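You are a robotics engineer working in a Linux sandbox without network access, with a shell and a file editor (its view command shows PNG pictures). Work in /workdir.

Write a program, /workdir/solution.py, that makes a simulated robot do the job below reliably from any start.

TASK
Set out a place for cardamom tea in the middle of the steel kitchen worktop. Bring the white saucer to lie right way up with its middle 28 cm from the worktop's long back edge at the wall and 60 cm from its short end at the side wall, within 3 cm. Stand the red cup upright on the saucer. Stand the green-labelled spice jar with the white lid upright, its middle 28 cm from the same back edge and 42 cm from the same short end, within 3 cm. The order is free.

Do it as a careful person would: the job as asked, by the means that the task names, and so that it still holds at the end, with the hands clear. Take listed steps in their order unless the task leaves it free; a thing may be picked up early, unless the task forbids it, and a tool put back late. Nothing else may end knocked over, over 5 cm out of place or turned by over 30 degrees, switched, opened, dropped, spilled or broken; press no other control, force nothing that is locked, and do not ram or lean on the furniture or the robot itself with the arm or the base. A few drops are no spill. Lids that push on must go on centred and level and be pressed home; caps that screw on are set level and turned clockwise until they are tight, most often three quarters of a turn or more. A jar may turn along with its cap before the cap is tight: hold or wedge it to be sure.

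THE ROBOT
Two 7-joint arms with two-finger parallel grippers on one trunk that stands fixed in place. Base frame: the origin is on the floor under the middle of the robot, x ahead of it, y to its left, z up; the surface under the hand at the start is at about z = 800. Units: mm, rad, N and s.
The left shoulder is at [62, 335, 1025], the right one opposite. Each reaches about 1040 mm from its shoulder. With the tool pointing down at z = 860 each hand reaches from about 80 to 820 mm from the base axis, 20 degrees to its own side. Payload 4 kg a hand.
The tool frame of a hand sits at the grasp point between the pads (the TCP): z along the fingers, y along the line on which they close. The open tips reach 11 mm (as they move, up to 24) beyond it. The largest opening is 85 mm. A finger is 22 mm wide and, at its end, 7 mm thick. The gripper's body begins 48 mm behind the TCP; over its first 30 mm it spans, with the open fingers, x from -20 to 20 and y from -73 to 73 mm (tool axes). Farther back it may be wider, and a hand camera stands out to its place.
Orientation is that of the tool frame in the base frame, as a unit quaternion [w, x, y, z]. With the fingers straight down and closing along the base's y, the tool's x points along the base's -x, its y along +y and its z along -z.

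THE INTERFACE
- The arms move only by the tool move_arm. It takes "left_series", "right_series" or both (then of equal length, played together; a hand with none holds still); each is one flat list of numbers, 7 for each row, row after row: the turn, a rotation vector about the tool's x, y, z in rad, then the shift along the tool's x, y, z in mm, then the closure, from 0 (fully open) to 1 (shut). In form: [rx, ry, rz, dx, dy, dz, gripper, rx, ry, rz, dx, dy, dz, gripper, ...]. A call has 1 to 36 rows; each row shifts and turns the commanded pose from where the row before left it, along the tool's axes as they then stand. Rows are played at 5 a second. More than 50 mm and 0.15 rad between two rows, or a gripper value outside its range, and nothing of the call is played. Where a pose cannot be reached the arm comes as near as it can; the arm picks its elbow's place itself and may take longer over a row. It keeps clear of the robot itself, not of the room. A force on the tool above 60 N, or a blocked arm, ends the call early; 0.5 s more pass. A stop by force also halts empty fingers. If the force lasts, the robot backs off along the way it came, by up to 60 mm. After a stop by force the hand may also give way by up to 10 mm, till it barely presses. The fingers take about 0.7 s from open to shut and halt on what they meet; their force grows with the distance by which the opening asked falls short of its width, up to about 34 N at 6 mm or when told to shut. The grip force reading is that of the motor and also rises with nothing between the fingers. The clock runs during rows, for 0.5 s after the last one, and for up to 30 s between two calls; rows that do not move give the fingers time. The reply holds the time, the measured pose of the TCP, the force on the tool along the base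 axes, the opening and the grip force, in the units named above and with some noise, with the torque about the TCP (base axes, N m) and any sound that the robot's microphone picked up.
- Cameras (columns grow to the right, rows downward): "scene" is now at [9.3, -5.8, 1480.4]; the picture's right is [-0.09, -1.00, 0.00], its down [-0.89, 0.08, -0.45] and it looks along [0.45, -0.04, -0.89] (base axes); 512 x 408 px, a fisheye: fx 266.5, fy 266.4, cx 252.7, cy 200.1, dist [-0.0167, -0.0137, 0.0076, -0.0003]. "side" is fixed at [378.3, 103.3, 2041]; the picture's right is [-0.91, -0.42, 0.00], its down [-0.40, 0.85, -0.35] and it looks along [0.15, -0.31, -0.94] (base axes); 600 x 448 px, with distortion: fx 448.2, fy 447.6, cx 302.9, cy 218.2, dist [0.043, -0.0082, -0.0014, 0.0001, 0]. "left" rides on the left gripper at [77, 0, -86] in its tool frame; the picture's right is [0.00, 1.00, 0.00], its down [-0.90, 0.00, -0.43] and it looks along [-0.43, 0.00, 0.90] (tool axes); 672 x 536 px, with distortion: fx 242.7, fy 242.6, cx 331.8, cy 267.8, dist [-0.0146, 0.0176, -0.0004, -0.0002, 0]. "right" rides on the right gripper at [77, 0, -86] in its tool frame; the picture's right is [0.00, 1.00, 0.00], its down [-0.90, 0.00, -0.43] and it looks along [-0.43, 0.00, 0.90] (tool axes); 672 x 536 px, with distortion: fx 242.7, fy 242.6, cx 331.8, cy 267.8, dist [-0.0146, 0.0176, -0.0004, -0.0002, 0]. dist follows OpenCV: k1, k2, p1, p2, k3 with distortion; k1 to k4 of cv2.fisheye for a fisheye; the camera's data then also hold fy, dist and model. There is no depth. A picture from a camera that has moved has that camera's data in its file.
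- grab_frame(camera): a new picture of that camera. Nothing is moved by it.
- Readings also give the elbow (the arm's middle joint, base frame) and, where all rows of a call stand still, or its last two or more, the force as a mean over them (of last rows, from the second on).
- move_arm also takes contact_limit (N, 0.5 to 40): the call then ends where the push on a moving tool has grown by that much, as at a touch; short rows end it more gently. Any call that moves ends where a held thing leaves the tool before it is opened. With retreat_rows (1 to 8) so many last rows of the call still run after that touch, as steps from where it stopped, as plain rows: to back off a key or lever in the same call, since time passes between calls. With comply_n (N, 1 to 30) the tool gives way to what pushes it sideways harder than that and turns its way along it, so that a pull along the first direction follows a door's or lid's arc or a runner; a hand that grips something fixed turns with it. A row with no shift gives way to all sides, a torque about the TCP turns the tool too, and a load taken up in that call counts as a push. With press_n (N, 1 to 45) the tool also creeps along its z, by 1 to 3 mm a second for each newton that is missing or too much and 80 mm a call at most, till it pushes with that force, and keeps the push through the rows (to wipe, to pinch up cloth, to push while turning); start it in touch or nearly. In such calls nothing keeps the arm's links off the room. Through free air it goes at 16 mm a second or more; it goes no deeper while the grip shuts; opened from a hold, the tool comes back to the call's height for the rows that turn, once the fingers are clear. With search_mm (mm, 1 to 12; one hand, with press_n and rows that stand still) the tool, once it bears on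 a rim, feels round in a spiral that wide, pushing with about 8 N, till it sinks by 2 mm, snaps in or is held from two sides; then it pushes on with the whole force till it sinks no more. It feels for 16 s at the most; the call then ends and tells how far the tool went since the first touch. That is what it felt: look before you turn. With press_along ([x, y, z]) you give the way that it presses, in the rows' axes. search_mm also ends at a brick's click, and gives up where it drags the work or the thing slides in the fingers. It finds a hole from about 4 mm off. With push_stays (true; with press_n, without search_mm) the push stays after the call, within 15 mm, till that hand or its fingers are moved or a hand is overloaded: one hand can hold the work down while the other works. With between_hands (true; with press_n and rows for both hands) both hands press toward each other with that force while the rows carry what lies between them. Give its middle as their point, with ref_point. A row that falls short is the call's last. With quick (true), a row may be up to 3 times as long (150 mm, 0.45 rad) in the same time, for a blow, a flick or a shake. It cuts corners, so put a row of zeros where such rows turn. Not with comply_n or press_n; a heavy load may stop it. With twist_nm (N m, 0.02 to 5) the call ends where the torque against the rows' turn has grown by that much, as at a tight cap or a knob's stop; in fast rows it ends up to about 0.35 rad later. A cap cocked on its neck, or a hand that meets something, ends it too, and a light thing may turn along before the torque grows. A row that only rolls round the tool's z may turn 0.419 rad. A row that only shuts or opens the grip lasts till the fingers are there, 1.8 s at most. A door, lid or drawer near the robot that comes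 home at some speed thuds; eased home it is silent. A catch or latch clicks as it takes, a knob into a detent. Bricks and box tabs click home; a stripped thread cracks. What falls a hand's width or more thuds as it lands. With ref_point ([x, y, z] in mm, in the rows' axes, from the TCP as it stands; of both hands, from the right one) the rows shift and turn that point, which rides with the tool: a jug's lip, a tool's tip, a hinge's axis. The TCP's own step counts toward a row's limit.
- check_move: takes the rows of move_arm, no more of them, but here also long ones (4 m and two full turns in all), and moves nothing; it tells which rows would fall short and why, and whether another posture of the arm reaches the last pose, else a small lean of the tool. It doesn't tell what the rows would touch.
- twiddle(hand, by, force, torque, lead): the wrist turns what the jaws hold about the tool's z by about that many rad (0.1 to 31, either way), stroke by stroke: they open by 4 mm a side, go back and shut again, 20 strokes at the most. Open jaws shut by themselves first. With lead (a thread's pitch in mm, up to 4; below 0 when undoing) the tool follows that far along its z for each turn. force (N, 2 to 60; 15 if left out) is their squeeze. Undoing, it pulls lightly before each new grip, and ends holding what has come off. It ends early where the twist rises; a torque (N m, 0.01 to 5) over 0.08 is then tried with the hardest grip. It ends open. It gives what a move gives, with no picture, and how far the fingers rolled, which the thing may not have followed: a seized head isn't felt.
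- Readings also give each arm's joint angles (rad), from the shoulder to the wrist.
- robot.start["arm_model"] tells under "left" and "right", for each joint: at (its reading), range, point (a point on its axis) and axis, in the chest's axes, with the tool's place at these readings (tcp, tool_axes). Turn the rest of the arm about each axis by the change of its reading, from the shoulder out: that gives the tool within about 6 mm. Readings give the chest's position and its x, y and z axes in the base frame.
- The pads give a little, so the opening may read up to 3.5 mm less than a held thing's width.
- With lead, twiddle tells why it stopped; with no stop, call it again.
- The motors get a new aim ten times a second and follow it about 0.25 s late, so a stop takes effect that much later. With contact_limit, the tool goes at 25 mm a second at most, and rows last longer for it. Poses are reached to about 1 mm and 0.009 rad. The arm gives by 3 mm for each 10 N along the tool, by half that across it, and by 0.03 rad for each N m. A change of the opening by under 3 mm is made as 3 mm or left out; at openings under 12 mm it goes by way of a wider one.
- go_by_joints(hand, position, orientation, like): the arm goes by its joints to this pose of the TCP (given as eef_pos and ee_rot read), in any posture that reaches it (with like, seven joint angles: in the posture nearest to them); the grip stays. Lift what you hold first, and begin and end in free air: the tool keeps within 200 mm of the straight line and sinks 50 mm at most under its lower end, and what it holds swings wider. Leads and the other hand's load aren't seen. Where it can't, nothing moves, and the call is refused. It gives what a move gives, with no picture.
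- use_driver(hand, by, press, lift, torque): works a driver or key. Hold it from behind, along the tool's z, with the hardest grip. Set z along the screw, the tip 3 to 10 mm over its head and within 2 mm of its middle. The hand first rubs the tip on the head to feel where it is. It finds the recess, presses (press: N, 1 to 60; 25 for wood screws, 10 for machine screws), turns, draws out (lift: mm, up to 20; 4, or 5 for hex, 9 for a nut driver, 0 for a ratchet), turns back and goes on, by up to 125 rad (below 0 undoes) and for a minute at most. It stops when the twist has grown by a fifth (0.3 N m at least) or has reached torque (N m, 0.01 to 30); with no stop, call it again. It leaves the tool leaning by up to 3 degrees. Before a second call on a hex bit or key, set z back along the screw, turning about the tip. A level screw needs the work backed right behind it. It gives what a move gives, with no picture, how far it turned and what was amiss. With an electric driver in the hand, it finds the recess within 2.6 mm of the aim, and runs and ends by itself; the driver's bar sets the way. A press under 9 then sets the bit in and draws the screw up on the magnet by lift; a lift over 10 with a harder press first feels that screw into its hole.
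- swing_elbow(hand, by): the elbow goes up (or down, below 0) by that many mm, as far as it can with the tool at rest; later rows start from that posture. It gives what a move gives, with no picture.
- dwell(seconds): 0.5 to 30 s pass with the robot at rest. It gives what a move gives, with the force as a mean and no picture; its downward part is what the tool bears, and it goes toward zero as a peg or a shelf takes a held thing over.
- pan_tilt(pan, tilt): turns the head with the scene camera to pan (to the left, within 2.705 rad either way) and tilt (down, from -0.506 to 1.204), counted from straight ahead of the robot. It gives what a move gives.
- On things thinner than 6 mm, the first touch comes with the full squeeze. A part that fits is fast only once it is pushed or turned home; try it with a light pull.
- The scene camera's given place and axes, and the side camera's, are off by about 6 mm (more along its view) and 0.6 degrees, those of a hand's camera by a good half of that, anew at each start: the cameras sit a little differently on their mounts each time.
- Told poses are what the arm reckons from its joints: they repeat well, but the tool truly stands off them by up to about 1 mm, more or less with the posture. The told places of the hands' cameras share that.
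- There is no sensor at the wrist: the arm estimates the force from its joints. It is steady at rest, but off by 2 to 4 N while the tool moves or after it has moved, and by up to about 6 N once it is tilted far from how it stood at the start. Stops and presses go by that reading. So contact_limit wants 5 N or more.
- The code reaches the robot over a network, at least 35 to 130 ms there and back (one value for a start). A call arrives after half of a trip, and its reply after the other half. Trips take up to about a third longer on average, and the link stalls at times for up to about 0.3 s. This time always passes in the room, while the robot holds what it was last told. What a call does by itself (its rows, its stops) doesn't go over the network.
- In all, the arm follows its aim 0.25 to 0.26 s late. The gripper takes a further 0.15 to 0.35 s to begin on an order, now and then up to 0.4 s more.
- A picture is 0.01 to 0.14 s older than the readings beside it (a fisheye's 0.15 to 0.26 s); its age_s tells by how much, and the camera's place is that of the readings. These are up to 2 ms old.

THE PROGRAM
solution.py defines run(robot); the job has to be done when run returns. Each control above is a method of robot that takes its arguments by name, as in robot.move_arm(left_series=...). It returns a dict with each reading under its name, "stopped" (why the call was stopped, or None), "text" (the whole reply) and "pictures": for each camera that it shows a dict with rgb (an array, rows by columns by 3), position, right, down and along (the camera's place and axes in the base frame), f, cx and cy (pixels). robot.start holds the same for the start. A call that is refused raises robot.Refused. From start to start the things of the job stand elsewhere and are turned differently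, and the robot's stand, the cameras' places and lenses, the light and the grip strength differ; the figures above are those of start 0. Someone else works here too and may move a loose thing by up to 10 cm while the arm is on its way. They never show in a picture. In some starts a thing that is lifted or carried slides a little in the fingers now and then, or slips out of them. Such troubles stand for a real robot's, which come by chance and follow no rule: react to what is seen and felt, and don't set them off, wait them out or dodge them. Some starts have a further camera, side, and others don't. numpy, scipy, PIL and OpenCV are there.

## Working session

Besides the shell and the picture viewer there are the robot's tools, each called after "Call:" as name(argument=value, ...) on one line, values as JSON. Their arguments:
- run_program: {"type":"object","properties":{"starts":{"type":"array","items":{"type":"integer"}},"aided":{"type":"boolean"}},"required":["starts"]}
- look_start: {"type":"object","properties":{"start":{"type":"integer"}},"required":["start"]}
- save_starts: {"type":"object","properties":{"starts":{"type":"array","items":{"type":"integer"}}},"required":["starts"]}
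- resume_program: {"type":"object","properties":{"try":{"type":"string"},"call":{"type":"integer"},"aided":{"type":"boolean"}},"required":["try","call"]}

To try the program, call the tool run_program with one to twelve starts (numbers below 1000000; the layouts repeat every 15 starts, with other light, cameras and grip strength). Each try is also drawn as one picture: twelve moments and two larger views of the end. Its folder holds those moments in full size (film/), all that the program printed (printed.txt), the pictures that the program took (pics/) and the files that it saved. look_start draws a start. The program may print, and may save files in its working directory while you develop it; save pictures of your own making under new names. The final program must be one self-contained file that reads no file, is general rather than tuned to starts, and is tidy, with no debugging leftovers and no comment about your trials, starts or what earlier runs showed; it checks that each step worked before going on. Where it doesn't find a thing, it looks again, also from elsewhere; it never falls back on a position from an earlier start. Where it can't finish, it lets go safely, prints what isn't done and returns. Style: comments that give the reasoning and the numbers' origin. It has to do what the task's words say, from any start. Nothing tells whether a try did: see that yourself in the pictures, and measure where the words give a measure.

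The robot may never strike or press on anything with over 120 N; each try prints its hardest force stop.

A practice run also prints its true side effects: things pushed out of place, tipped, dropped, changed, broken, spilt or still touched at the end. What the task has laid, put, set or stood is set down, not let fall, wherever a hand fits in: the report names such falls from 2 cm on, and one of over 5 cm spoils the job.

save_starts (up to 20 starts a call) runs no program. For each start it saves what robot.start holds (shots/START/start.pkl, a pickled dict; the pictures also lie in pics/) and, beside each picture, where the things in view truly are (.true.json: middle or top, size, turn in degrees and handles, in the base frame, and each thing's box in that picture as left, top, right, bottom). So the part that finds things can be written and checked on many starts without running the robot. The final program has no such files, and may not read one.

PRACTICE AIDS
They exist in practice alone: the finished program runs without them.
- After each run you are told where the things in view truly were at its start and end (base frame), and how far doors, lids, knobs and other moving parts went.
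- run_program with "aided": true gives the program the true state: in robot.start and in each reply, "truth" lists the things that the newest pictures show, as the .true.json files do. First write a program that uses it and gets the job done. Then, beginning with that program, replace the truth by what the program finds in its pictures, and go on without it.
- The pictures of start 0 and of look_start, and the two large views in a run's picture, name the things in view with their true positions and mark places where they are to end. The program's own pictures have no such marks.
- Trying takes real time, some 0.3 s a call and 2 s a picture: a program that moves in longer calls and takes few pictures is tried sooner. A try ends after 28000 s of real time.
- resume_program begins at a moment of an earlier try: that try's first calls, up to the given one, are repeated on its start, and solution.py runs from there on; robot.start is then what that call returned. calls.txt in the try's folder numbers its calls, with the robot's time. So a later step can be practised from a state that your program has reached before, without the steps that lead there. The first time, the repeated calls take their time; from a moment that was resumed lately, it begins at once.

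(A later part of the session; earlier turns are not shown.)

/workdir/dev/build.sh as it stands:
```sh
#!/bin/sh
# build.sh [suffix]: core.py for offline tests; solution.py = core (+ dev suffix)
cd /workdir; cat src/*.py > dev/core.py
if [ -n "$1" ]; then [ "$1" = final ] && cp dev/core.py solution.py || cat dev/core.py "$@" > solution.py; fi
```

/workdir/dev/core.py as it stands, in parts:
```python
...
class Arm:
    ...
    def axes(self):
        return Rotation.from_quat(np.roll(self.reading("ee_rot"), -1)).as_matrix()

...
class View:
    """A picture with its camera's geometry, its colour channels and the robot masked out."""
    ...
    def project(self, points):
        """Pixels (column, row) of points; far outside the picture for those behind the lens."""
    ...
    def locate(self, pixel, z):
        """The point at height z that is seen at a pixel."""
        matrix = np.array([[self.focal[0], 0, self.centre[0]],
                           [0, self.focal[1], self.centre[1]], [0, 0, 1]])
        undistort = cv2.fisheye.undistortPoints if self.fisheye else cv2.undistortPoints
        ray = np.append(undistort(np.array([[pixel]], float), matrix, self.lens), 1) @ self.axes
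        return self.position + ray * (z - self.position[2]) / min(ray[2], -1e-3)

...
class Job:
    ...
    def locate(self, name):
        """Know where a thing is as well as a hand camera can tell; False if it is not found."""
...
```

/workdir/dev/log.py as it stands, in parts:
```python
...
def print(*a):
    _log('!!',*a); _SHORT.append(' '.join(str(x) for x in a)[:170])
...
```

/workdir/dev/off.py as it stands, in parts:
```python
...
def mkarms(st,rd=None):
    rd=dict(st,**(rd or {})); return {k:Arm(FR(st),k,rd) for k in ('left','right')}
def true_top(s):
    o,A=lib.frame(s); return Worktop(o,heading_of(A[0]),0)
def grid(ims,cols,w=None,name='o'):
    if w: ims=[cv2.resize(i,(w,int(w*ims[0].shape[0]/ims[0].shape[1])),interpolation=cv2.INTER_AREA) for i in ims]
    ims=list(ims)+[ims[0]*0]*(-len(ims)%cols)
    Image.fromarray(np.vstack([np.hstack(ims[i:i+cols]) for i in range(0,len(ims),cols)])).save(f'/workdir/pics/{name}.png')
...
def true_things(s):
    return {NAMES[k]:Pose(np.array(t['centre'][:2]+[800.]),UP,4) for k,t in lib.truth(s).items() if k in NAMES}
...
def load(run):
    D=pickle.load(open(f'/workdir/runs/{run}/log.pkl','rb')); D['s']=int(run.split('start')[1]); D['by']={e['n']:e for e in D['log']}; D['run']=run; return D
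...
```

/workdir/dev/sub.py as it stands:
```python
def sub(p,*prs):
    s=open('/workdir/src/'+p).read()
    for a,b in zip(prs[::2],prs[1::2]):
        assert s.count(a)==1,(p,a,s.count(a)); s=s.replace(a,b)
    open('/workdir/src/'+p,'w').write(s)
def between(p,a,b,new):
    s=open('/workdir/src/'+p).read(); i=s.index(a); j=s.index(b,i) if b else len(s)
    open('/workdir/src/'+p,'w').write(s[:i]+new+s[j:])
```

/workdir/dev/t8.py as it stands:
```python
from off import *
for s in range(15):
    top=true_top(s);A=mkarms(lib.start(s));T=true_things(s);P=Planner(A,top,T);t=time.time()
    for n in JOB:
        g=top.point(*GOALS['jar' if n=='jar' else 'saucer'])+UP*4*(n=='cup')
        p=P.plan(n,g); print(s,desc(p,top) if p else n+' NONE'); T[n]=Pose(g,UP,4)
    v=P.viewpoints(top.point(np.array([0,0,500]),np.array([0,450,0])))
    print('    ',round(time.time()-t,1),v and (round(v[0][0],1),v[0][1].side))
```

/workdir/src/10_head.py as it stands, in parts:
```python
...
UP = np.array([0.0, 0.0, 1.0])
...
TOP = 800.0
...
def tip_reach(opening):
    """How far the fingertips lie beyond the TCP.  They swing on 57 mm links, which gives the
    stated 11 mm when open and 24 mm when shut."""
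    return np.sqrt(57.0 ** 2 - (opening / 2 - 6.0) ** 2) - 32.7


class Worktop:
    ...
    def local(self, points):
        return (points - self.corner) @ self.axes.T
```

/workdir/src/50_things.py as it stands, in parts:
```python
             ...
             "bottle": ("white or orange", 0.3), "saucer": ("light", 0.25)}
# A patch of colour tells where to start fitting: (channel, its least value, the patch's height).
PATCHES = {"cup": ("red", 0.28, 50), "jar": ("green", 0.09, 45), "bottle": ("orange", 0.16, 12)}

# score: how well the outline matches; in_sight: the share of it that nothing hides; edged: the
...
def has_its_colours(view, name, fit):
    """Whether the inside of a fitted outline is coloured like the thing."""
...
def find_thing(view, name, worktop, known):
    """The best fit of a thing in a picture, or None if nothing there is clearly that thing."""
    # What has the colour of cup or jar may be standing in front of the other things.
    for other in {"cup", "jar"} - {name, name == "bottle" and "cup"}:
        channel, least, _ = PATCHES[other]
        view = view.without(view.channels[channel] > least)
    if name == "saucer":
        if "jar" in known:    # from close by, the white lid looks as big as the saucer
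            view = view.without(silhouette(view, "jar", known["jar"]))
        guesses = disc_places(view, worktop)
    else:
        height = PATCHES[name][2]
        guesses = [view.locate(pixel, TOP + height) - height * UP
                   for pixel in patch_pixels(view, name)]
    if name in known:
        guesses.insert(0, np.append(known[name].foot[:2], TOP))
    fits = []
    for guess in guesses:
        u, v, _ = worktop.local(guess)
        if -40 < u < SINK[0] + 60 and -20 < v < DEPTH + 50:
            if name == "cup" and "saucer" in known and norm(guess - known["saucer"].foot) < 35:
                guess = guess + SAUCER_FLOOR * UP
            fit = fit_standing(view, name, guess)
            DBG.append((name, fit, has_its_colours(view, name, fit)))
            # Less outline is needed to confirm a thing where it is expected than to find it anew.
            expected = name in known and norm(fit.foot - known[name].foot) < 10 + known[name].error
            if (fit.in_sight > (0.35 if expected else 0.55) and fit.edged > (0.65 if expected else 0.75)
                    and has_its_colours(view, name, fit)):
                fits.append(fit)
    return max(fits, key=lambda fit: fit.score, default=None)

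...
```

```bash
cd /workdir/dev; cat > e.py <<'E'
from sub import *
sub('50_things.py',
'''# A patch of colour tells where to start fitting: (channel, its least value, the patch's height).
PATCHES = {"cup": ("red", 0.28, 50), "jar": ("green", 0.09, 45), "bottle": ("orange", 0.16, 12)}
''','''# A patch of colour tells where to start fitting: (channel, its least value, the patches' heights).
PATCHES = {"cup": ("red", 0.28, [50]), "jar": ("green", 0.09, [45]),
           "bottle": ("orange", 0.16, [12, 135])}
''',
'''    for other in {"cup", "jar"} - {name, name == "bottle" and "cup"}:
        channel, least, _ = PATCHES[other]
''','''    for other in ("cup", "jar") if name == "saucer" else ["cup" if name == "jar" else "jar"]:
        channel, least, _ = PATCHES[other]
''',
'''        height = PATCHES[name][2]
        guesses = [view.locate(pixel, TOP + height) - height * UP
                   for pixel in patch_pixels(view, name)]
''','''        guesses = [view.locate(pixel, TOP + height) - height * UP
                   for pixel in patch_pixels(view, name) for height in PATCHES[name][2]]
''',
'''            if (fit.in_sight > (0.35 if expected else 0.55) and fit.edged > (0.65 if expected else 0.75)
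                    and has_its_colours(view, name, fit)):
''','''            plain = fit.in_sight > 0.55 and fit.score + fit.edged > 1.2
            if (fit.edged > 0.65 and (plain or expected and fit.in_sight > 0.35)
                    and has_its_colours(view, name, fit)):
''')
E
python e.py; ./build.sh; time python ev.py 1 ../runs/004* ../runs/003_start2[01]
```

```text
/workdir/dev/core.py:592: RuntimeWarning: invalid value encountered in divide
  scores = (np.where(seen, match, 0.2) * counts).sum(1) / counts.sum(1)
/workdir/dev/core.py:597: RuntimeWarning: invalid value encountered in scalar divide
  return Fit(scores[i], seen[i].sum() / counts[i].sum(),
Traceback (most recent call last):
  File "/workdir/dev/ev.py", line 6, in <module>
    D=load(run.split('/')[-1]);top=true_top(D['s'])
  File "/workdir/dev/off.py", line 24, in load
    D=pickle.load(open(f'/workdir/runs/{run}/log.pkl','rb')); D['s']=int(run.split('start')[1]); D['by']={e['n']:e for e in D['log']}; D['run']=run; return D
                                                              ~^^^^^
TypeError: list indices must be integers or slices, not str

real	0m49.569s
user	0m49.654s
sys	0m0.811s
```

```bash
cd /workdir/dev; cat > e.py <<'E'
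from sub import *
sub('50_things.py',
'''    scores = (np.where(seen, match, 0.2) * counts).sum(1) / counts.sum(1)
''','''    lengths = np.maximum(counts.sum(1), 1)
    scores = (np.where(seen, match, 0.2) * counts).sum(1) / lengths
''','seen[i].sum() / counts[i].sum(),','seen[i].sum() / lengths[i],')
E
python e.py; ./build.sh; time python ev.py 1 ../runs/004*
```

```text
142 47
saucer {('blind', 'FALSE'): 13, ('blind', 'MISS'): 4, ('blind', 'ok'): 75, ('prior', 'ok'): 89}
cup {('blind', 'MISS'): 1, ('blind', 'ok'): 69, ('prior', 'ok'): 76}
jar {('blind', 'MISS'): 17, ('blind', 'ok'): 64, ('prior', 'ok'): 96}
bottle {('blind', 'MISS'): 2, ('blind', 'ok'): 63, ('prior', 'MISS'): 2, ('prior', 'ok'): 65}
('bottle', False) err/σ [0.45 0.47 1.7 ] score [0.81 0.87 0.95] edged [0.71 0.74 0.79]
('bottle', True) err/σ [0.46 1.18 1.23] score [0.41 0.61 1.  ] edged [0.72 0.86 0.96]
('cup', False) err/σ [0.4  0.86 0.99] score [0.81 0.83 1.24] edged [0.76 0.77 1.  ]
('cup', True) err/σ [0.69 1.3  1.98] score [0.33 0.5  0.99] edged [0.66 0.68 0.93]
('jar', False) err/σ [0.32 0.95 1.12] score [0.44 0.47 0.95] edged [0.67 0.68 0.81]
('jar', True) err/σ [0.7  0.97 1.08] score [0.33 0.45 0.86] edged [0.7  0.81 0.95]
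('saucer', False) err/σ [0.33 0.87 1.02] score [0.55 0.56 1.04] edged [0.67 0.68 1.  ]
('saucer', True) err/σ [0.6  1.16 1.23] score [0.53 0.56 0.97] edged [0.72 0.82 1.  ]
real	0m47.779s
user	0m47.936s
sys	0m0.784s
```

```bash
cd /workdir/dev; time python t8.py | sed 's/via.*//' | paste - - - - ; python - <<'E'
from off import *
for s in range(15):
    top=true_top(s);T=true_things(s)
    print(s,'robot',top.local(np.zeros(3))[:2].round(),{k:top.local(p.foot)[:2].round().astype(int).tolist() for k,p in T.items()})
E
```

```text
0 jar right c5.9 (180, 60)->(-165, 60) 	0 saucer right c2.9 (-75, 30)->(-75, 30) 	0 cup right c4.8 (-120, 10)->(-90, 10) 	     10.3 (np.float64(4.8), 'right')
1 jar right c2.7 (-135, 30)->(-120, 30) 	1 saucer right c2.6 (-90, 20)->(-90, 20) 	1 cup right c2.8 (-105, 10)->(-105, 10) 	     8.4 (np.float64(4.7), 'right')
2 jar left c1.5 (-150, 30)->(-135, 30) 	2 saucer left c3.7 (15, 30)->(-75, 30) 	2 cup left c2.0 (-150, 20)->(-135, 20) 	     6.6 (np.float64(5.4), 'left')
3 jar right c1.5 (-120, 30)->(-120, 30) 	3 saucer right c2.8 (-75, 20)->(-90, 20) 	3 cup right c2.4 (-105, 10)->(-105, 10) 	     7.8 (np.float64(4.7), 'right')
4 jar right c4.4 (-165, 40)->(-165, 40) 	4 saucer right c1.9 (-75, 20)->(-75, 20) 	4 cup right c4.1 (-105, 30)->(-90, 30) 	     7.1 (np.float64(4.6), 'right')
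5 jar left c2.7 (-150, 30)->(-150, 30) 	5 saucer left c4.3 (0, 30)->(-60, 30) 	5 cup left c2.3 (-90, 20)->(-120, 20) 	     6.3 (np.float64(5.4), 'left')
6 jar right c3.2 (-120, 70)->(-105, 70) 	6 saucer left c5.7 (-45, 40)->(-120, 20) 	6 cup left c2.1 (-150, 30)->(-135, 30) 	     6.9 (np.float64(5.4), 'right')
7 jar right c12.5 (-165, 40)->(-150, 40) 	7 saucer left c2.2 (-135, 40)->(-135, 40) 	7 cup left c2.6 (-135, 50)->(-135, 50) 	     7.8 (np.float64(4.9), 'right')
8 jar right c4.6 (-120, 30)->(-120, 30) 	8 saucer right c2.4 (-75, 30)->(-90, 30) 	8 cup right c4.7 (-150, 20)->(-90, 20) 	     6.9 (np.float64(4.8), 'right')
9 jar right c4.4 (180, 40)->(-135, 40) 	9 saucer right c3.1 (-60, 20)->(-75, 20) 	9 cup right c4.2 (-120, 30)->(-90, 30) 	     7.7 (np.float64(4.7), 'right')
10 jar NONE	10 saucer right c2.5 (-90, 50)->(-105, 50) 	10 cup right c10.6 (-90, 60)->(-90, 60) 	     6.5 (np.float64(5.5), 'right')
11 jar right c1.7 (-120, 30)->(-120, 30) 	11 saucer right c3.6 (-105, 20)->(-105, 20) 	11 cup right c2.3 (-105, 20)->(-105, 20) 	     6.1 (np.float64(5.0), 'right')
12 jar right c2.2 (-120, 80)->(-120, 80) 	12 saucer left c4.0 (-105, 20)->(-135, 20) 	12 cup left c2.1 (-150, 30)->(-135, 30) 	     6.5 (np.float64(5.5), 'right')
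13 jar right c3.2 (-135, 30)->(-105, 30) 	13 saucer right c3.1 (-60, 30)->(-90, 30) 	13 cup left c2.4 (-135, 40)->(-135, 40) 	     8.5 (np.float64(4.9), 'right')
14 jar right c3.3 (-120, 70)->(-105, 70) 	14 saucer left c5.8 (-15, 30)->(-105, 30) 	14 cup right c2.7 (-90, 50)->(-105, 50) 	     9.3 (np.float64(5.5), 'right')
0 robot [ 850. 1000.] {'saucer': [869, 222], 'cup': [299, 489], 'jar': [48, 278]}
1 robot [1000. 1000.] {'saucer': [789, 395], 'cup': [489, 472], 'jar': [172, 308]}
2 robot [1050. 1050.] {'saucer': [875, 395], 'cup': [512, 402], 'jar': [349, 380], 'bottle': [655, 80]}
3 robot [1000. 1000.] {'saucer': [824, 400], 'cup': [534, 442], 'jar': [374, 365]}
4 robot [ 850. 1000.] {'saucer': [671, 392], 'cup': [276, 267], 'jar': [71, 466]}
5 robot [1100. 1050.] {'saucer': [972, 302], 'cup': [775, 225], 'jar': [497, 485], 'bottle': [740, 80]}
6 robot [1050. 1000.] {'saucer': [956, 260], 'cup': [575, 411], 'jar': [258, 463]}
7 robot [ 850. 1000.] {'saucer': [778, 276], 'cup': [494, 330], 'jar': [45, 322]}
8 robot [ 850. 1000.] {'saucer': [774, 393], 'cup': [300, 288], 'jar': [106, 248]}
9 robot [ 850. 1000.] {'saucer': [815, 473], 'cup': [275, 288], 'jar': [66, 460]}
10 robot [1050. 1000.] {'saucer': [723, 414], 'cup': [425, 351], 'jar': [324, 406]}
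11 robot [1100. 1050.] {'saucer': [916, 419], 'cup': [688, 424], 'jar': [412, 393]}
12 robot [1050. 1000.] {'saucer': [852, 363], 'cup': [650, 397], 'jar': [349, 290]}
13 robot [ 850. 1000.] {'saucer': [916, 280], 'cup': [554, 460], 'jar': [108, 354]}
14 robot [1050. 1000.] {'saucer': [1010, 372], 'cup': [770, 382], 'jar': [237, 470]}
real	1m53.208s
user	1m51.798s
sys	0m1.560s
```

```bash
cd /workdir/dev; ./build.sh dev/log.py
```

```text
(no output)
```

Call:
run_program(starts=[30,31,32,34,36,37,40,42,44], aided=true)

```text
start 30: the program ran to its end; ended at 260 s after 131 calls; force stops 0; side effects: none; picture: runs/005_start30/film.png
truly, at the start (base frame, mm): saucer middle [778.0, 19.0, 808.0], turned -43.0 degrees; kitchen counter top [730.0, -300.0, 800.0], turned -90.0 degrees; cup middle [511.0, -551.0, 845.0], turned -91.0 degrees; cardamom jar middle [722.0, -802.0, 845.0], turned -64.0 degrees
truly, at the end (base frame, mm): saucer middle [778.0, 19.0, 808.0], turned -43.0 degrees; kitchen counter top [730.0, -300.0, 800.0], turned -90.0 degrees; cup middle [511.0, -551.0, 845.0], turned -91.0 degrees; cardamom jar middle [722.0, -802.0, 845.0], turned -64.0 degrees; intercom handset middle [947.0, 210.0, 1120.0], turned -90.0 degrees; cup middle [705.0, 355.0, 1423.0], turned -90.0 degrees; dish cloth middle [657.0, 174.0, 1373.0], its own corners [[640.0, 280.0, 1374.0], [645.0, 73.0, 1397.0], [661.0, 62.0, 1276.0], [664.0, 281.0, 1276.0]], 18% lying open; cup middle [710.0, 440.0, 1429.0], turned -90.0 degrees; hand soap bottle middle [920.0, -368.0, 885.0], turned -90.0 degrees; cup middle [705.0, 530.0, 1426.0], turned -90.0 degrees
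Planning again: the saucer is not where it was expected
Planning again: the saucer is not where it was expected
Planning again: the saucer is not where it was expected
Planning again: the saucer is not where it was expected
Planning again: the saucer is not where it was expected
Planning again: the saucer is not where it was expected
Planning again: the saucer is not where it was expected
Planning again: the saucer is not where it was expected

start 31: the program ran to its end; ended at 113 s after 75 calls; force stops 0; side effects: none; picture: runs/005_start31/film.png
truly, at the start (base frame, mm): saucer middle [605.0, -211.0, 808.0], turned 71.0 degrees; kitchen counter top [730.0, -450.0, 800.0], turned -90.0 degrees; cup middle [528.0, -511.0, 845.0], turned -161.0 degrees; cardamom jar middle [692.0, -828.0, 845.0], turned -144.0 degrees; dish cloth middle [657.0, 24.0, 1373.0], its own corners [[640.0, 130.0, 1374.0], [645.0, -77.0, 1397.0], [661.0, -88.0, 1276.0], [664.0, 131.0, 1276.0]], 18% lying open
truly, at the end (base frame, mm): saucer middle [711.0, -402.0, 808.0], turned 57.0 degrees; kitchen counter top [730.0, -450.0, 800.0], turned -90.0 degrees; cup middle [711.0, -403.0, 849.0], turned -161.0 degrees; cardamom jar middle [713.0, -581.0, 845.0], turned -129.0 degrees; hand soap bottle middle [920.0, -532.0, 885.0], turned -90.0 degrees; cup middle [705.0, 380.0, 1426.0], turned -90.0 degrees; cup middle [710.0, 290.0, 1429.0], turned -90.0 degrees; cup middle [705.0, 550.0, 1426.0], turned -90.0 degrees; tea glass middle [620.0, 700.0, 843.0], turned -90.0 degrees
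truly, parts that move: left pantry door turns from 0 (shut) to 105 (open) degrees: 0 at the start, 0 to 0 on the way, 0 at the end
grip 69.62222222222222 70.5 30.3
set down [-1.   0.7  0.4]
grip 62.82222222222222 66.8 34.8
set down [ 0.3 -0.3  0.5]

start 32: the program ran to its end; ended at 137 s after 87 calls; force stops 0; side effects: none; picture: runs/005_start32/film.png
truly, at the start (base frame, mm): saucer middle [175.0, 655.0, 808.0], turned -104.0 degrees; kitchen counter top [500.0, 780.0, 800.0], turned 0.0 degrees; cup middle [538.0, 648.0, 845.0], turned 9.0 degrees; cardamom jar middle [701.0, 670.0, 845.0], turned -88.0 degrees; hand soap bottle middle [395.0, 970.0, 885.0], turned 0.0 degrees; intercom handset middle [-10.0, 997.0, 1120.0], turned 0.0 degrees; dish cloth middle [26.0, 707.0, 1373.0], its own corners [[-80.0, 690.0, 1374.0], [127.0, 695.0, 1397.0], [138.0, 711.0, 1276.0], [-81.0, 714.0, 1276.0]], 18% lying open
truly, at the end (base frame, mm): saucer middle [453.0, 767.0, 808.0], turned 173.0 degrees; kitchen counter top [500.0, 780.0, 800.0], turned 0.0 degrees; cup middle [459.0, 764.0, 849.0], turned 21.0 degrees; cardamom jar middle [629.0, 766.0, 845.0], turned -73.0 degrees; hand soap bottle middle [395.0, 970.0, 885.0], turned 0.0 degrees
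truly, parts that move: left pantry door turns from 0 (shut) to 105 (open) degrees: 0 at the start, 0 to 0 on the way, 0 at the end
grip 69.62222222222222 71.2 26.2
set down [ 0.1 -0.2  0.5]
Planning again: the jar is not where it was
Planning again: the saucer is not where it was
grip 62.82222222222222 66.4 27.9
set down [-0.1 -0.6  0.1]

start 34: the program ran to its end; ended at 118 s after 79 calls; force stops 0; side effects: none; picture: runs/005_start34/film.png
truly, at the start (base frame, mm): saucer middle [608.0, -179.0, 808.0], turned 170.0 degrees; kitchen counter top [730.0, -300.0, 800.0], turned -90.0 degrees; cup middle [733.0, -574.0, 845.0], turned -115.0 degrees; cardamom jar middle [534.0, -779.0, 845.0], turned 124.0 degrees; dish cloth middle [657.0, 174.0, 1373.0], its own corners [[640.0, 280.0, 1374.0], [645.0, 73.0, 1397.0], [661.0, 62.0, 1276.0], [664.0, 281.0, 1276.0]], 18% lying open
truly, at the end (base frame, mm): saucer middle [716.0, -243.0, 808.0], turned 169.0 degrees; kitchen counter top [730.0, -300.0, 800.0], turned -90.0 degrees; cup middle [715.0, -242.0, 849.0], turned -114.0 degrees; cardamom jar middle [714.0, -418.0, 845.0], turned 126.0 degrees; hand soap bottle middle [920.0, -465.0, 885.0], turned -90.0 degrees; tea glass middle [620.0, 850.0, 843.0], turned -90.0 degrees
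truly, parts that move: left pantry door turns from 0 (shut) to 105 (open) degrees: 0 at the start, 0 to 0 on the way, 0 at the end
grip 69.62222222222222 69.6 22.3
set down [-0.8  1.1 33.5]
grip 62.82222222222222 65.6 22.5
set down [-0.9  1.2 -4.2]

start 36: the program ran to its end; ended at 137 s after 85 calls; force stops 0; side effects: none; picture: runs/005_start36/film.png
truly, at the start (base frame, mm): saucer middle [590.0, 457.0, 808.0], turned -44.0 degrees; kitchen counter top [870.0, 163.0, 800.0], turned -45.0 degrees; cup middle [752.0, 81.0, 845.0], turned 136.0 degrees; cardamom jar middle [940.0, -180.0, 845.0], turned -19.0 degrees; dish cloth middle [483.0, 446.0, 1373.0], its own corners [[396.0, 509.0, 1374.0], [546.0, 366.0, 1397.0], [565.0, 370.0, 1276.0], [412.0, 526.0, 1276.0]], 18% lying open
truly, at the end (base frame, mm): saucer middle [873.0, 257.0, 808.0], turned -138.0 degrees; kitchen counter top [870.0, 163.0, 800.0], turned -45.0 degrees; cup middle [821.0, 186.0, 845.0], turned 154.0 degrees; cardamom jar middle [957.0, 60.0, 845.0], turned -1.0 degrees; hand soap bottle middle [873.0, 429.0, 885.0], turned -45.0 degrees; saucer middle [1266.0, -49.0, 1464.0], turned -45.0 degrees
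truly, parts that move: right pantry door turns from 0 (shut) to 105 (open) degrees: 0 at the start, 0 to 0 on the way, 0 at the end
grip 69.62222222222222 69.6 28.3
set down [ 0.7 -0.9  4.1]
Planning again: the bottle is not where it was
grip 62.82222222222222 65.6 28.9
set down [-0.5  0.5 20.6]

start 37: the program ran to its end; ended at 303 s after 194 calls; force stops 0; side effects: none; picture: runs/005_start37/film.png
truly, at the start (base frame, mm): saucer middle [724.0, -72.0, 808.0], turned 91.0 degrees; kitchen counter top [730.0, -300.0, 800.0], turned -90.0 degrees; cup middle [670.0, -356.0, 845.0], turned 0.0 degrees; cardamom jar middle [678.0, -805.0, 845.0], turned -1.0 degrees; tea glass middle [620.0, 850.0, 843.0], turned -90.0 degrees; kitchen tap lever middle [897.0, 531.0, 844.0], turned to -0.0 degrees (shut 0.0, open 55.0); cup middle [705.0, 530.0, 1426.0], turned -90.0 degrees; cup middle [710.0, 440.0, 1429.0], turned -90.0 degrees
truly, at the end (base frame, mm): saucer middle [724.0, -72.0, 808.0], turned 91.0 degrees; kitchen counter top [730.0, -300.0, 800.0], turned -90.0 degrees; cup middle [670.0, -356.0, 845.0], turned 0.0 degrees; cardamom jar middle [724.0, -428.0, 845.0], turned 1.0 degrees; hand soap bottle middle [920.0, -461.0, 885.0], turned -90.0 degrees; tea glass middle [620.0, 850.0, 843.0], turned -90.0 degrees; kitchen tap lever middle [897.0, 531.0, 844.0], turned to -0.0 degrees (shut 0.0, open 55.0); cup middle [705.0, 530.0, 1426.0], turned -90.0 degrees; cup middle [710.0, 440.0, 1429.0], turned -90.0 degrees
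truly, parts that move: kitchen tap lever turns from 0 (shut) to 55 (open) degrees: -0 at the start, -0 to -0 on the way, -0 at the end
Planning again: the jar is not where it was expected
Planning again: the jar is not where it was expected
Planning again: the jar is not where it was expected
Planning again: the jar is not where it was expected
Planning again: the jar is not where it was expected
Planning again: the jar is not where it was expected
grip 69.62222222222222 69.2 25.7
set down [ 0.4 -0.2  1.5]

start 40: the program ran to its end; ended at 143 s after 88 calls; force stops 0; side effects: none; picture: runs/005_start40/film.png
truly, at the start (base frame, mm): saucer middle [646.0, 184.0, 808.0], turned 154.0 degrees; kitchen counter top [870.0, 163.0, 800.0], turned -45.0 degrees; cup middle [901.0, 17.0, 845.0], turned 148.0 degrees; cardamom jar middle [933.0, -93.0, 845.0], turned -143.0 degrees; dish cloth middle [483.0, 446.0, 1373.0], its own corners [[396.0, 509.0, 1374.0], [546.0, 366.0, 1397.0], [565.0, 370.0, 1276.0], [412.0, 526.0, 1276.0]], 18% lying open
truly, at the end (base frame, mm): saucer middle [818.0, 188.0, 808.0], turned 168.0 degrees; kitchen counter top [870.0, 163.0, 800.0], turned -45.0 degrees; cup middle [821.0, 190.0, 849.0], turned 163.0 degrees; cardamom jar middle [949.0, 61.0, 845.0], turned -131.0 degrees; left tall wall cupboard door middle [843.0, 203.0, 1714.0], turned to 0.0 degrees (shut 0.0, open 105.0); tea glass middle [834.0, 339.0, 1499.0], turned -45.0 degrees; hand soap bottle middle [1038.0, 263.0, 885.0], turned -45.0 degrees; tea glass middle [1004.0, 170.0, 1499.0], turned -45.0 degrees
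truly, parts that move: left pantry door turns from 0 (shut) to 105 (open) degrees: 0 at the start, 0 to 0 on the way, 0 at the end; left tall wall cupboard door turns from 0 (shut) to 105 (open) degrees: 0 at the start, 0 to 0 on the way, 0 at the end
Planning again: the saucer is not where it was expected
grip 62.82222222222222 66.3 30.7
set down [ 0.5 -1.   1.2]
grip 69.62222222222222 70.3 26.2
set down [ 1.3 -0.4  0.7]

start 42: the program ran to its end; ended at 352 s after 215 calls; force stops 0; side effects: none; picture: runs/005_start42/film.png
truly, at the start (base frame, mm): saucer middle [591.0, 311.0, 808.0], turned -135.0 degrees; kitchen counter top [870.0, 163.0, 800.0], turned -45.0 degrees; cup middle [710.0, 144.0, 845.0], turned -167.0 degrees; cardamom jar middle [998.0, 7.0, 845.0], turned -95.0 degrees; dish cloth middle [483.0, 446.0, 1373.0], its own corners [[396.0, 509.0, 1374.0], [546.0, 366.0, 1397.0], [565.0, 370.0, 1276.0], [412.0, 526.0, 1276.0]], 18% lying open; cup middle [389.0, 608.0, 1423.0], turned -45.0 degrees; intercom handset middle [663.0, 677.0, 1120.0], turned -45.0 degrees; cup middle [332.0, 672.0, 1429.0], turned -45.0 degrees
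truly, at the end (base frame, mm): saucer middle [824.0, 189.0, 808.0], turned -163.0 degrees; kitchen counter top [870.0, 163.0, 800.0], turned -45.0 degrees; cup middle [825.0, 190.0, 849.0], turned -152.0 degrees; cardamom jar middle [950.0, 62.0, 845.0], turned -84.0 degrees; hand soap bottle middle [927.0, 374.0, 885.0], turned -45.0 degrees
truly, parts that move: left tall wall cupboard door turns from 0 (shut) to 105 (open) degrees: 0 at the start, 0 to 0 on the way, 0 at the end; right tall wall cupboard door turns from 0 (shut) to 105 (open) degrees: 0 at the start, 0 to 0 on the way, 0 at the end
grip 69.62222222222222 68.8 41.8
Planning again: the arm fell short
grip 69.62222222222222 69.5 42.3
Planning again: the arm fell short
grip 69.62222222222222 70.0 42.3
set down [ 1.2 -0.3  1.3]
grip 62.82222222222222 65.5 42.6
set down [0.  0.4 1.1]

start 44: the program ran to its end; ended at 203 s after 114 calls; force stops 0; side effects: spice jar tipped; picture: runs/005_start44/film.png
truly, at the start (base frame, mm): saucer middle [473.0, 416.0, 808.0], turned 152.0 degrees; kitchen counter top [870.0, 163.0, 800.0], turned -45.0 degrees; cup middle [635.0, 239.0, 845.0], turned 153.0 degrees; cardamom jar middle [950.0, -200.0, 845.0], turned -17.0 degrees; dish cloth middle [483.0, 446.0, 1373.0], its own corners [[396.0, 509.0, 1374.0], [546.0, 366.0, 1397.0], [564.0, 370.0, 1276.0], [412.0, 527.0, 1276.0]], 18% lying open; intercom handset middle [663.0, 677.0, 1120.0], turned -45.0 degrees
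truly, at the end (base frame, mm): saucer middle [820.0, 192.0, 808.0], turned 81.0 degrees; kitchen counter top [870.0, 163.0, 800.0], turned -45.0 degrees; cup middle [813.0, 195.0, 849.0], turned 135.0 degrees; cardamom jar middle [982.0, 87.0, 836.0], turned -46.0 degrees; left tall wall cupboard door middle [843.0, 203.0, 1714.0], turned to 0.0 degrees (shut 0.0, open 105.0); dish cloth middle [483.0, 446.0, 1373.0], its own corners [[396.0, 509.0, 1374.0], [546.0, 366.0, 1397.0], [564.0, 370.0, 1276.0], [412.0, 526.0, 1276.0]], 18% lying open; tea glass middle [834.0, 339.0, 1499.0], turned -45.0 degrees
truly, parts that move: right pantry door turns from 0 (shut) to 105 (open) degrees: 0 at the start, 0 to 0 on the way, 0 at the end; left tall wall cupboard door turns from 0 (shut) to 105 (open) degrees: 0 at the start, 0 to 0 on the way, 0 at the end; right tall wall cupboard door turns from 0 (shut) to 105 (open) degrees: 0 at the start, 0 to 0 on the way, 0 at the end; right small wall cupboard door turns from 0 (shut) to 105 (open) degrees: 0 at the start, 0 to 0 on the way, 0 at the end
grip 69.62222222222222 69.5 40.5
Planning again: stopped in row 5 (right hand): the held thing left the tool; the commanded pose is now the measured one
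grip 62.82222222222222 65.5 41.0
set down [0.7 0.4 0. ]
```

```bash
cd /workdir/runs; f(){ sed 's/stopped in row/stop/; s/\.0\b//g; s/, /,/g' | cut -c1-${1:-170}; }; echo 34; grep -B16 -A6 "33.5\]" 005_start34/trace.txt | f; echo 44; grep -B12 -A8 "^!! Planning again: stopped" 005_start44/trace.txt | f; echo 36; tail -28 005_start36/trace.txt | f
```

```text
34
19 pic right check saucer:[608,-179,808]t0 cup:[733,-574,845]t0 jar:[534,-779,845]t0
   look right jar* e3 d[-0.4  1.3  0. ]
20 move right t 42.3 [533.3,-775.9,866.3] F [3.5,-3.2,2.4] w 85.2 0  
21 pic right carry saucer:[608,-179,808]t0 cup:[733,-574,845]t0 jar:[534,-779,845]t0
22 move right t 44.2 [533.3,-775.7,866.4] F [4.2,-4.1,1.8] w 69.6 22.3  
!! grip 69.62222222222222 69.6 22.3
23 pic right carry saucer:[608,-179,808]t0 cup:[733,-574,845]t0 jar:[534,-779,845]t0
24 move right t 45.5 [533.7,-776.4,900] F [3.2,-4.1,0.9] w 70.8 22.5  
25 pic right carry saucer:[608,-179,808]t0 cup:[733,-574,845]t0 jar:[533,-773,845]t0
26 move right t 48.1 [540.4,-630.6,900] F [3.7,-6.1,4.3] w 70.8 22.3  
27 pic right carry saucer:[608,-179,808]t0 cup:[733,-574,845]t0 jar:[539,-628,845]t0
28 move right t 50.5 [601,-511.5,899.8] F [0.8,-6.1,6.2] w 70.8 22.8  
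29 pic right carry saucer:[608,-179,808]t0 cup:[733,-574,845]t0 jar:[600,-509,845]t0
30 move right t 52.8 [713.6,-421,900] F [0.5,-3.8,5.2] w 70.8 22.3  
31 pic right carry saucer:[608,-179,808]t0 cup:[733,-574,845]t0 jar:[713,-418,845]t0
32 move right t 54.4 [714,-421,900] F [1,-4.1,2.8] w 70.4 23.3  stop 4 (right hand): the force on the tool changed by as much as was asked; the commanded pose now lies on
!! set down [-0.8  1.1 33.5]
33 pic right carry saucer:[608,-179,808]t0 cup:[733,-574,845]t0 jar:[713,-418,845]t0
34 move right t 55.8 [715.2,-421.9,899.9] F [2.5,-3.9,1.8] w 85.2 0  
35 move right t 57.1 [707.8,-396.3,967.6] F [4,-4.6,-0.5] w 85.2 0.1  
36 pic right check saucer:[608,-179,808]t0 cup:[733,-574,845]t0 jar:[714,-418,845]t0
   look right bottle* e5 d[2.1 0.6 0. ] jar* e4 d[-0.3  1.2  0. ] cup* e5 d[-0.6  5.2  0. ]
PLAN saucer right c1.7 (-75,20)->(-75,20) from[662.5 389.  800. ] via[[642,353,800],[621,316,800]] to[600. 280. 800.]
44
!! grip 69.62222222222222 69.5 40.5
30 pic right carry saucer:[473,416,808]t0 cup:[635,239,845]t0 jar:[950,-201,845]t0
31 move right t 59.9 [943.7,-202.9,898] F [-0.3,0.6,-2.8] w 69.5 40.3  
32 pic right carry saucer:[473,416,808]t0 cup:[635,239,845]t0 jar:[950,-201,878]t0
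33 move right t 62 [944.6,-109.7,897.9] F [-0.4,-0.2,-1.6] w 69.5 40.2  
34 pic right carry saucer:[473,416,808]t0 cup:[635,239,845]t0 jar:[951,-107,877]t0
35 move right t 64.6 [946.1,-21.4,896.8] F [0.7,-0.4,-2.6] w 69.5 40  
36 pic right carry saucer:[473,416,808]t0 cup:[635,239,845]t0 jar:[952,-18,877]t0
37 move right t 66.5 [948.4,59.7,898.8] F [0.4,-0.9,0.8] w 61.2 0  stop 5 (right hand): the held thing left the tool; the commanded pose is now the measured one
38 pic right carry saucer:[473,416,808]t0 cup:[635,239,845]t0 jar:[982,87,836]t89
39 move right t 68.2 [948.5,59.6,898.7] F [-0.5,-0.7,0.7] w 85.1 0.1  
40 move right t 70.1 [921.3,44.5,942.6] F [-0.8,-0.3,1.3] w 85.1 0  
!! Planning again: stop 5 (right hand): the held thing left the tool; the commanded pose is now the measured one
42 pic scene head_view saucer:[473,416,808]t0 cup:[635,239,845]t0 jar:[982,87,836]t89
   look scene saucer e5 d[ 2.9 -1.3  0. ] cup e4 d[-0.8 -0.8  0. ]
43 pic side search saucer:[473,416,808]t0 cup:[635,239,845]t0 jar:[982,87,836]t89
   look side bottle e8 d[6.5 1.  0. ] cup e4 d[-0.8 -0.8  0. ]
44 go_b left t 76 [617.9,184.2,1215.9] F [1.5,-0.3,-0.7] w 85.1 0.1 dq 0.04 
45 pic left hand_view saucer:[473,416,808]t0 cup:[635,239,845]t0 jar:[982,87,836]t89
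   look left saucer e5 d[ 2.9 -1.3  0. ] bottle* e7 d[5. 1. 0.] cup* e5 d[5.3 0.8 0. ]
46 go_b right t 79.1 [918.5,40.8,1014.5] F [1.3,-0.1,1.4] w 85.1 0.1 dq 0.21 
36
64 go_b left t 119.1 [761.3,48.2,1025.7] F [0.7,0.9,-0.6] w 84.8 0.1 dq 0.01 
65 go_b left t 120.7 [720.3,83.4,973.6] F [0.1,0.7,-0.7] w 84.8 0.1 dq 0.02 
66 pic left check saucer:[825,189,808]t0 cup:[752,81,845]t0 jar:[957,60,845]t0
   look left cup* e4 d[ 2.8 -0.4  0. ] saucer* e4 d[ 1.3 -0.3  0. ] bottle e8 d[6.2 3.4 0. ] jar* e5 d[4.7 0.2 0. ]
67 move left t 122.3 [740.2,84.6,919.2] F [-0.8,-0.3,-1.5] w 84.8 0.1  
68 pic left check saucer:[825,189,808]t0 cup:[752,81,845]t0 jar:[957,60,845]t0
   look left cup* e3 d[ 2.3 -0.4  0. ] saucer* e5 d[ 1.3 -0.3  0. ] jar e5 d[4.7 0.2 0. ]
69 move left t 125.5 [752.2,81.1,866.1] F [0.3,0.2,0.2] w 84.8 0.1  
70 pic left carry saucer:[825,189,808]t0 cup:[752,81,845]t0 jar:[957,60,845]t0
71 move left t 127 [752.5,81.1,866.7] F [0.5,0,0.8] w 65.6 28.9  
!! grip 62.82222222222222 65.6 28.9
72 pic left carry saucer:[825,189,808]t0 cup:[752,81,845]t0 jar:[957,60,845]t0
73 move left t 128.1 [752.2,81.4,900.1] F [0.5,-0.8,-2.6] w 66 15.4  
74 pic left carry saucer:[825,189,808]t0 cup:[750,80,855]t2 jar:[957,60,845]t0
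75 move left t 129.5 [773.5,113.1,899.4] F [0.9,-0.3,-1.9] w 66 29  
76 pic left carry saucer:[825,189,808]t0 cup:[771,112,854]t2 jar:[957,60,845]t0
77 move left t 130.8 [798.9,151.8,898.7] F [0.4,-1.3,-1.7] w 66 29.1  
78 pic left carry saucer:[848,219,808]t0 cup:[797,151,853]t2 jar:[957,60,845]t0
79 move left t 132.2 [823.5,189.9,898.2] F [0.9,-1.4,-2.3] w 66 28.7  
80 pic left carry saucer:[872,257,808]t0 cup:[821,188,853]t2 jar:[957,60,845]t0
81 move left t 134.5 [823.6,189,891.3] F [0.5,-0.3,0.6] w 66 29.1  stop 8 (left hand): the force on the tool changed by as much as was asked; the commanded pose now lies 
!! set down [-0.5  0.5 20.6]
82 pic left carry saucer:[873,257,808]t0 cup:[822,187,846]t2 jar:[957,60,845]t0
83 move left t 135.8 [823.7,188.9,891.2] F [0.7,-0.3,0.1] w 85.2 0  
84 move left t 137.4 [799.9,189.1,973.1] F [1.1,-0.6,-1.8] w 85.2 0.1  
85 pic left check saucer:[873,257,808]t0 cup:[821,186,845]t0 jar:[957,60,845]t0
   look left cup* e4 d[3.2 0.7 0. ] saucer* e5 d[1.7 0.6 0. ] bottle* e6 d[1.3 3.6 0. ] jar* e5 d[ 3.7 -0.3  0. ]
cpu 27 maxF 4.7 mount {'left': np.float64(-1.5),'right': np.float64(-4)}
```

```bash
cd /workdir/dev; cat > show.py <<'E'
# show.py W run:n,n,... : logged pictures
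from off import *
import sys
ims=[]
for a in sys.argv[3:]:
    r,ns=a.split(':'); D=load(r)
    for n in ns.split(','):
        e=D['by'][int(n)]; im=cv2.resize(cv2.imdecode(e['pic']['rgb'],1),(672,536)); cv2.putText(im,f"{D['s']}#{n}",(5,30),0,1,(255,255,0),2); ims.append(im)
grid(ims,int(sys.argv[2]),int(sys.argv[1]))
E
grep -n "pic" ../runs/005_start30/trace.txt | cut -c1-40 | head -14 | tr '\n' ' '; echo; grep -A1 "pic.*check" ../runs/005_start37/trace.txt | cut -c1-60 | head -20; python show.py 336 4 005_start34:23,25 005_start36:72,74,78 005_start44:36,38,41
```

```text
1:2 pic scene head_view saucer:[778.0, 1 2:4 pic scene head_view saucer:[778.0, 1 3:6 pic scene head_view saucer:[778.0, 1 4:8 pic scene head_view saucer:[778.0, 1 5:10 pic scene head_view saucer:[778.0,  6:12 pic scene head_view saucer:[778.0,  7:14 pic scene head_view saucer:[778.0,  17:17 pic right hand_view saucer:[778.0, 22:20 pic right hand_view saucer:[778.0, 28:24 pic right check saucer:[778.0, 19. 31:26 pic right check saucer:[778.0, 19. 35:29 pic scene head_view saucer:[778.0, 37:30 pic side search saucer:[778.0, 19. 42:34 pic right hand_view saucer:[778.0, 
21 pic right check saucer:[724.0, -72.0, 808.0]t0 cup:[670.0
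   look right jar* e4 d[-6.2 -0.2  0. ]
--
23 pic right check saucer:[724.0, -72.0, 808.0]t0 cup:[670.0
   look right
--
35 pic right check saucer:[724.0, -72.0, 808.0]t0 cup:[670.0
   look right
--
51 pic right check saucer:[724.0, -72.0, 808.0]t0 cup:[670.0
   look right jar* e4 d[-3.6  3.1  0. ]
--
53 pic right check saucer:[724.0, -72.0, 808.0]t0 cup:[670.0
   look right
--
63 pic right check saucer:[724.0, -72.0, 808.0]t0 cup:[670.0
   look right saucer* e4 d[ 2.5 -5.   0. ]
--
65 pic right check saucer:[724.0, -72.0, 808.0]t0 cup:[670.0
   look rightTraceback (most recent call last):
  File "/workdir/dev/show.py", line 8, in <module>
    e=D['by'][int(n)]; im=cv2.resize(cv2.imdecode(e['pic']['rgb'],1),(672,536)); cv2.putText(im,f"{D['s']}#{n}",(5,30),0,1,(255,255,0),2); ims.append(im)
      ~~~~~~~^^^^^^^^
KeyError: 41
```

```bash
cd /workdir/dev; python show.py 336 4 005_start34:23,25 005_start36:72,74,78 005_start44:36,38,47 005_start30:24,26 005_start37:23,35
```

```text
Traceback (most recent call last):
  File "/workdir/dev/show.py", line 8, in <module>
    e=D['by'][int(n)]; im=cv2.resize(cv2.imdecode(e['pic']['rgb'],1),(672,536)); cv2.putText(im,f"{D['s']}#{n}",(5,30),0,1,(255,255,0),2); ims.append(im)
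      ~~~~~~~^^^^^^^^
KeyError: 47
```

View /workdir/pics/o.png

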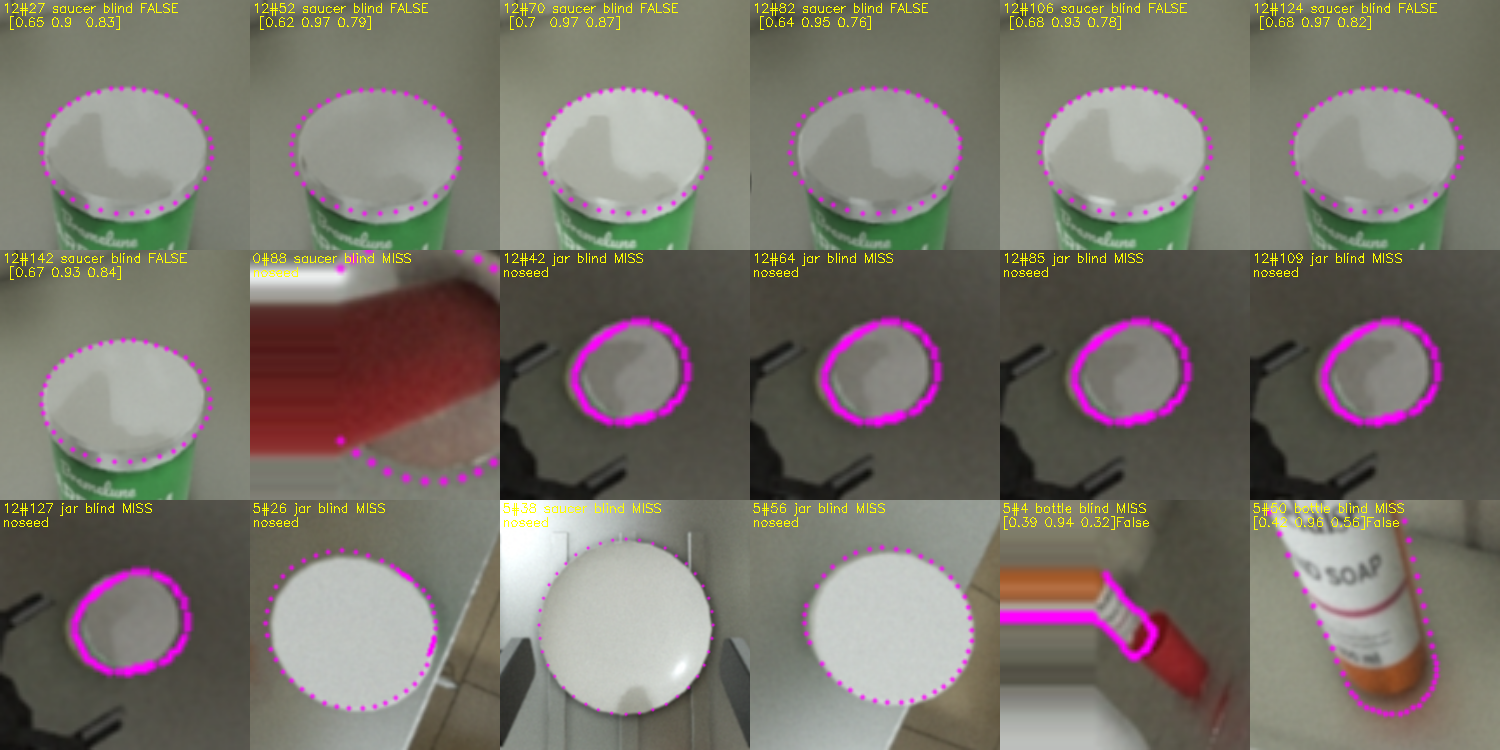

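```bash
cd /workdir/dev; python show.py 336 4 005_start34:23,25 005_start36:72,74,78 005_start44:36,38,45 005_start30:24,26 005_start37:23,35
```

```text
(no output)
```

View /workdir/pics/o.png

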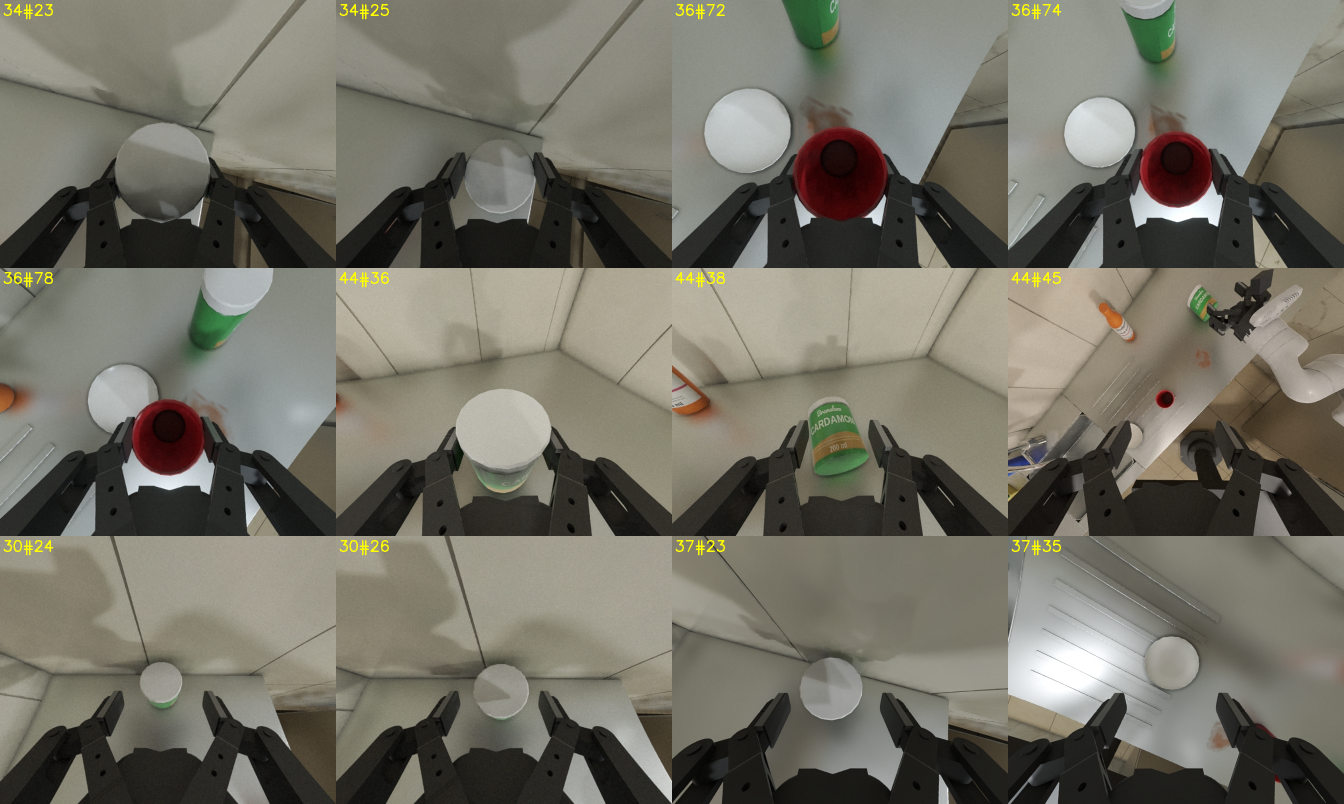

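```bash
cd /workdir/dev; cat > t11.py <<'E'
from off import *
ims=[]
for r,n in (('005_start30',26),('005_start37',35),('005_start31',None),('005_start36',66)):
    D=load(r); e=D['by'][n] if n else [e for e in D['log'] if e['by']=='check'][0]
    p=dict(e['pic']); p['rgb']=cv2.imdecode(p['rgb'],1); A=mkarms(D['start'],e['rd']); v=View(e['cam'],p,A); a=A[e['cam']]
    row=[]
    for s in(-1,1):
        h=a.opening/2;t=tip_reach(a.opening)
        P=np.array([(-11,s*h,t-25),(-11,s*h,t),(11,s*h,t),(11,s*(h+7),t),(11,s*(h+7),t-25)])
        px=v.project(a.position+P@a.axes.T); c=px.mean(0).round()
        im=cv2.resize(cv2.getRectSubPix(p['rgb'],(81,81),tuple(c)),None,fx=4,fy=4,interpolation=cv2.INTER_CUBIC)
        im=(255*(im/255)**.6).astype(np.uint8)
        cv2.polylines(im,[((px-c+40)*4+1.5).round().astype(np.int32)],False,(255,0,255),1); ims.append(im)
grid(ims,4)
E
python t11.py
```

```text
(no output)
```

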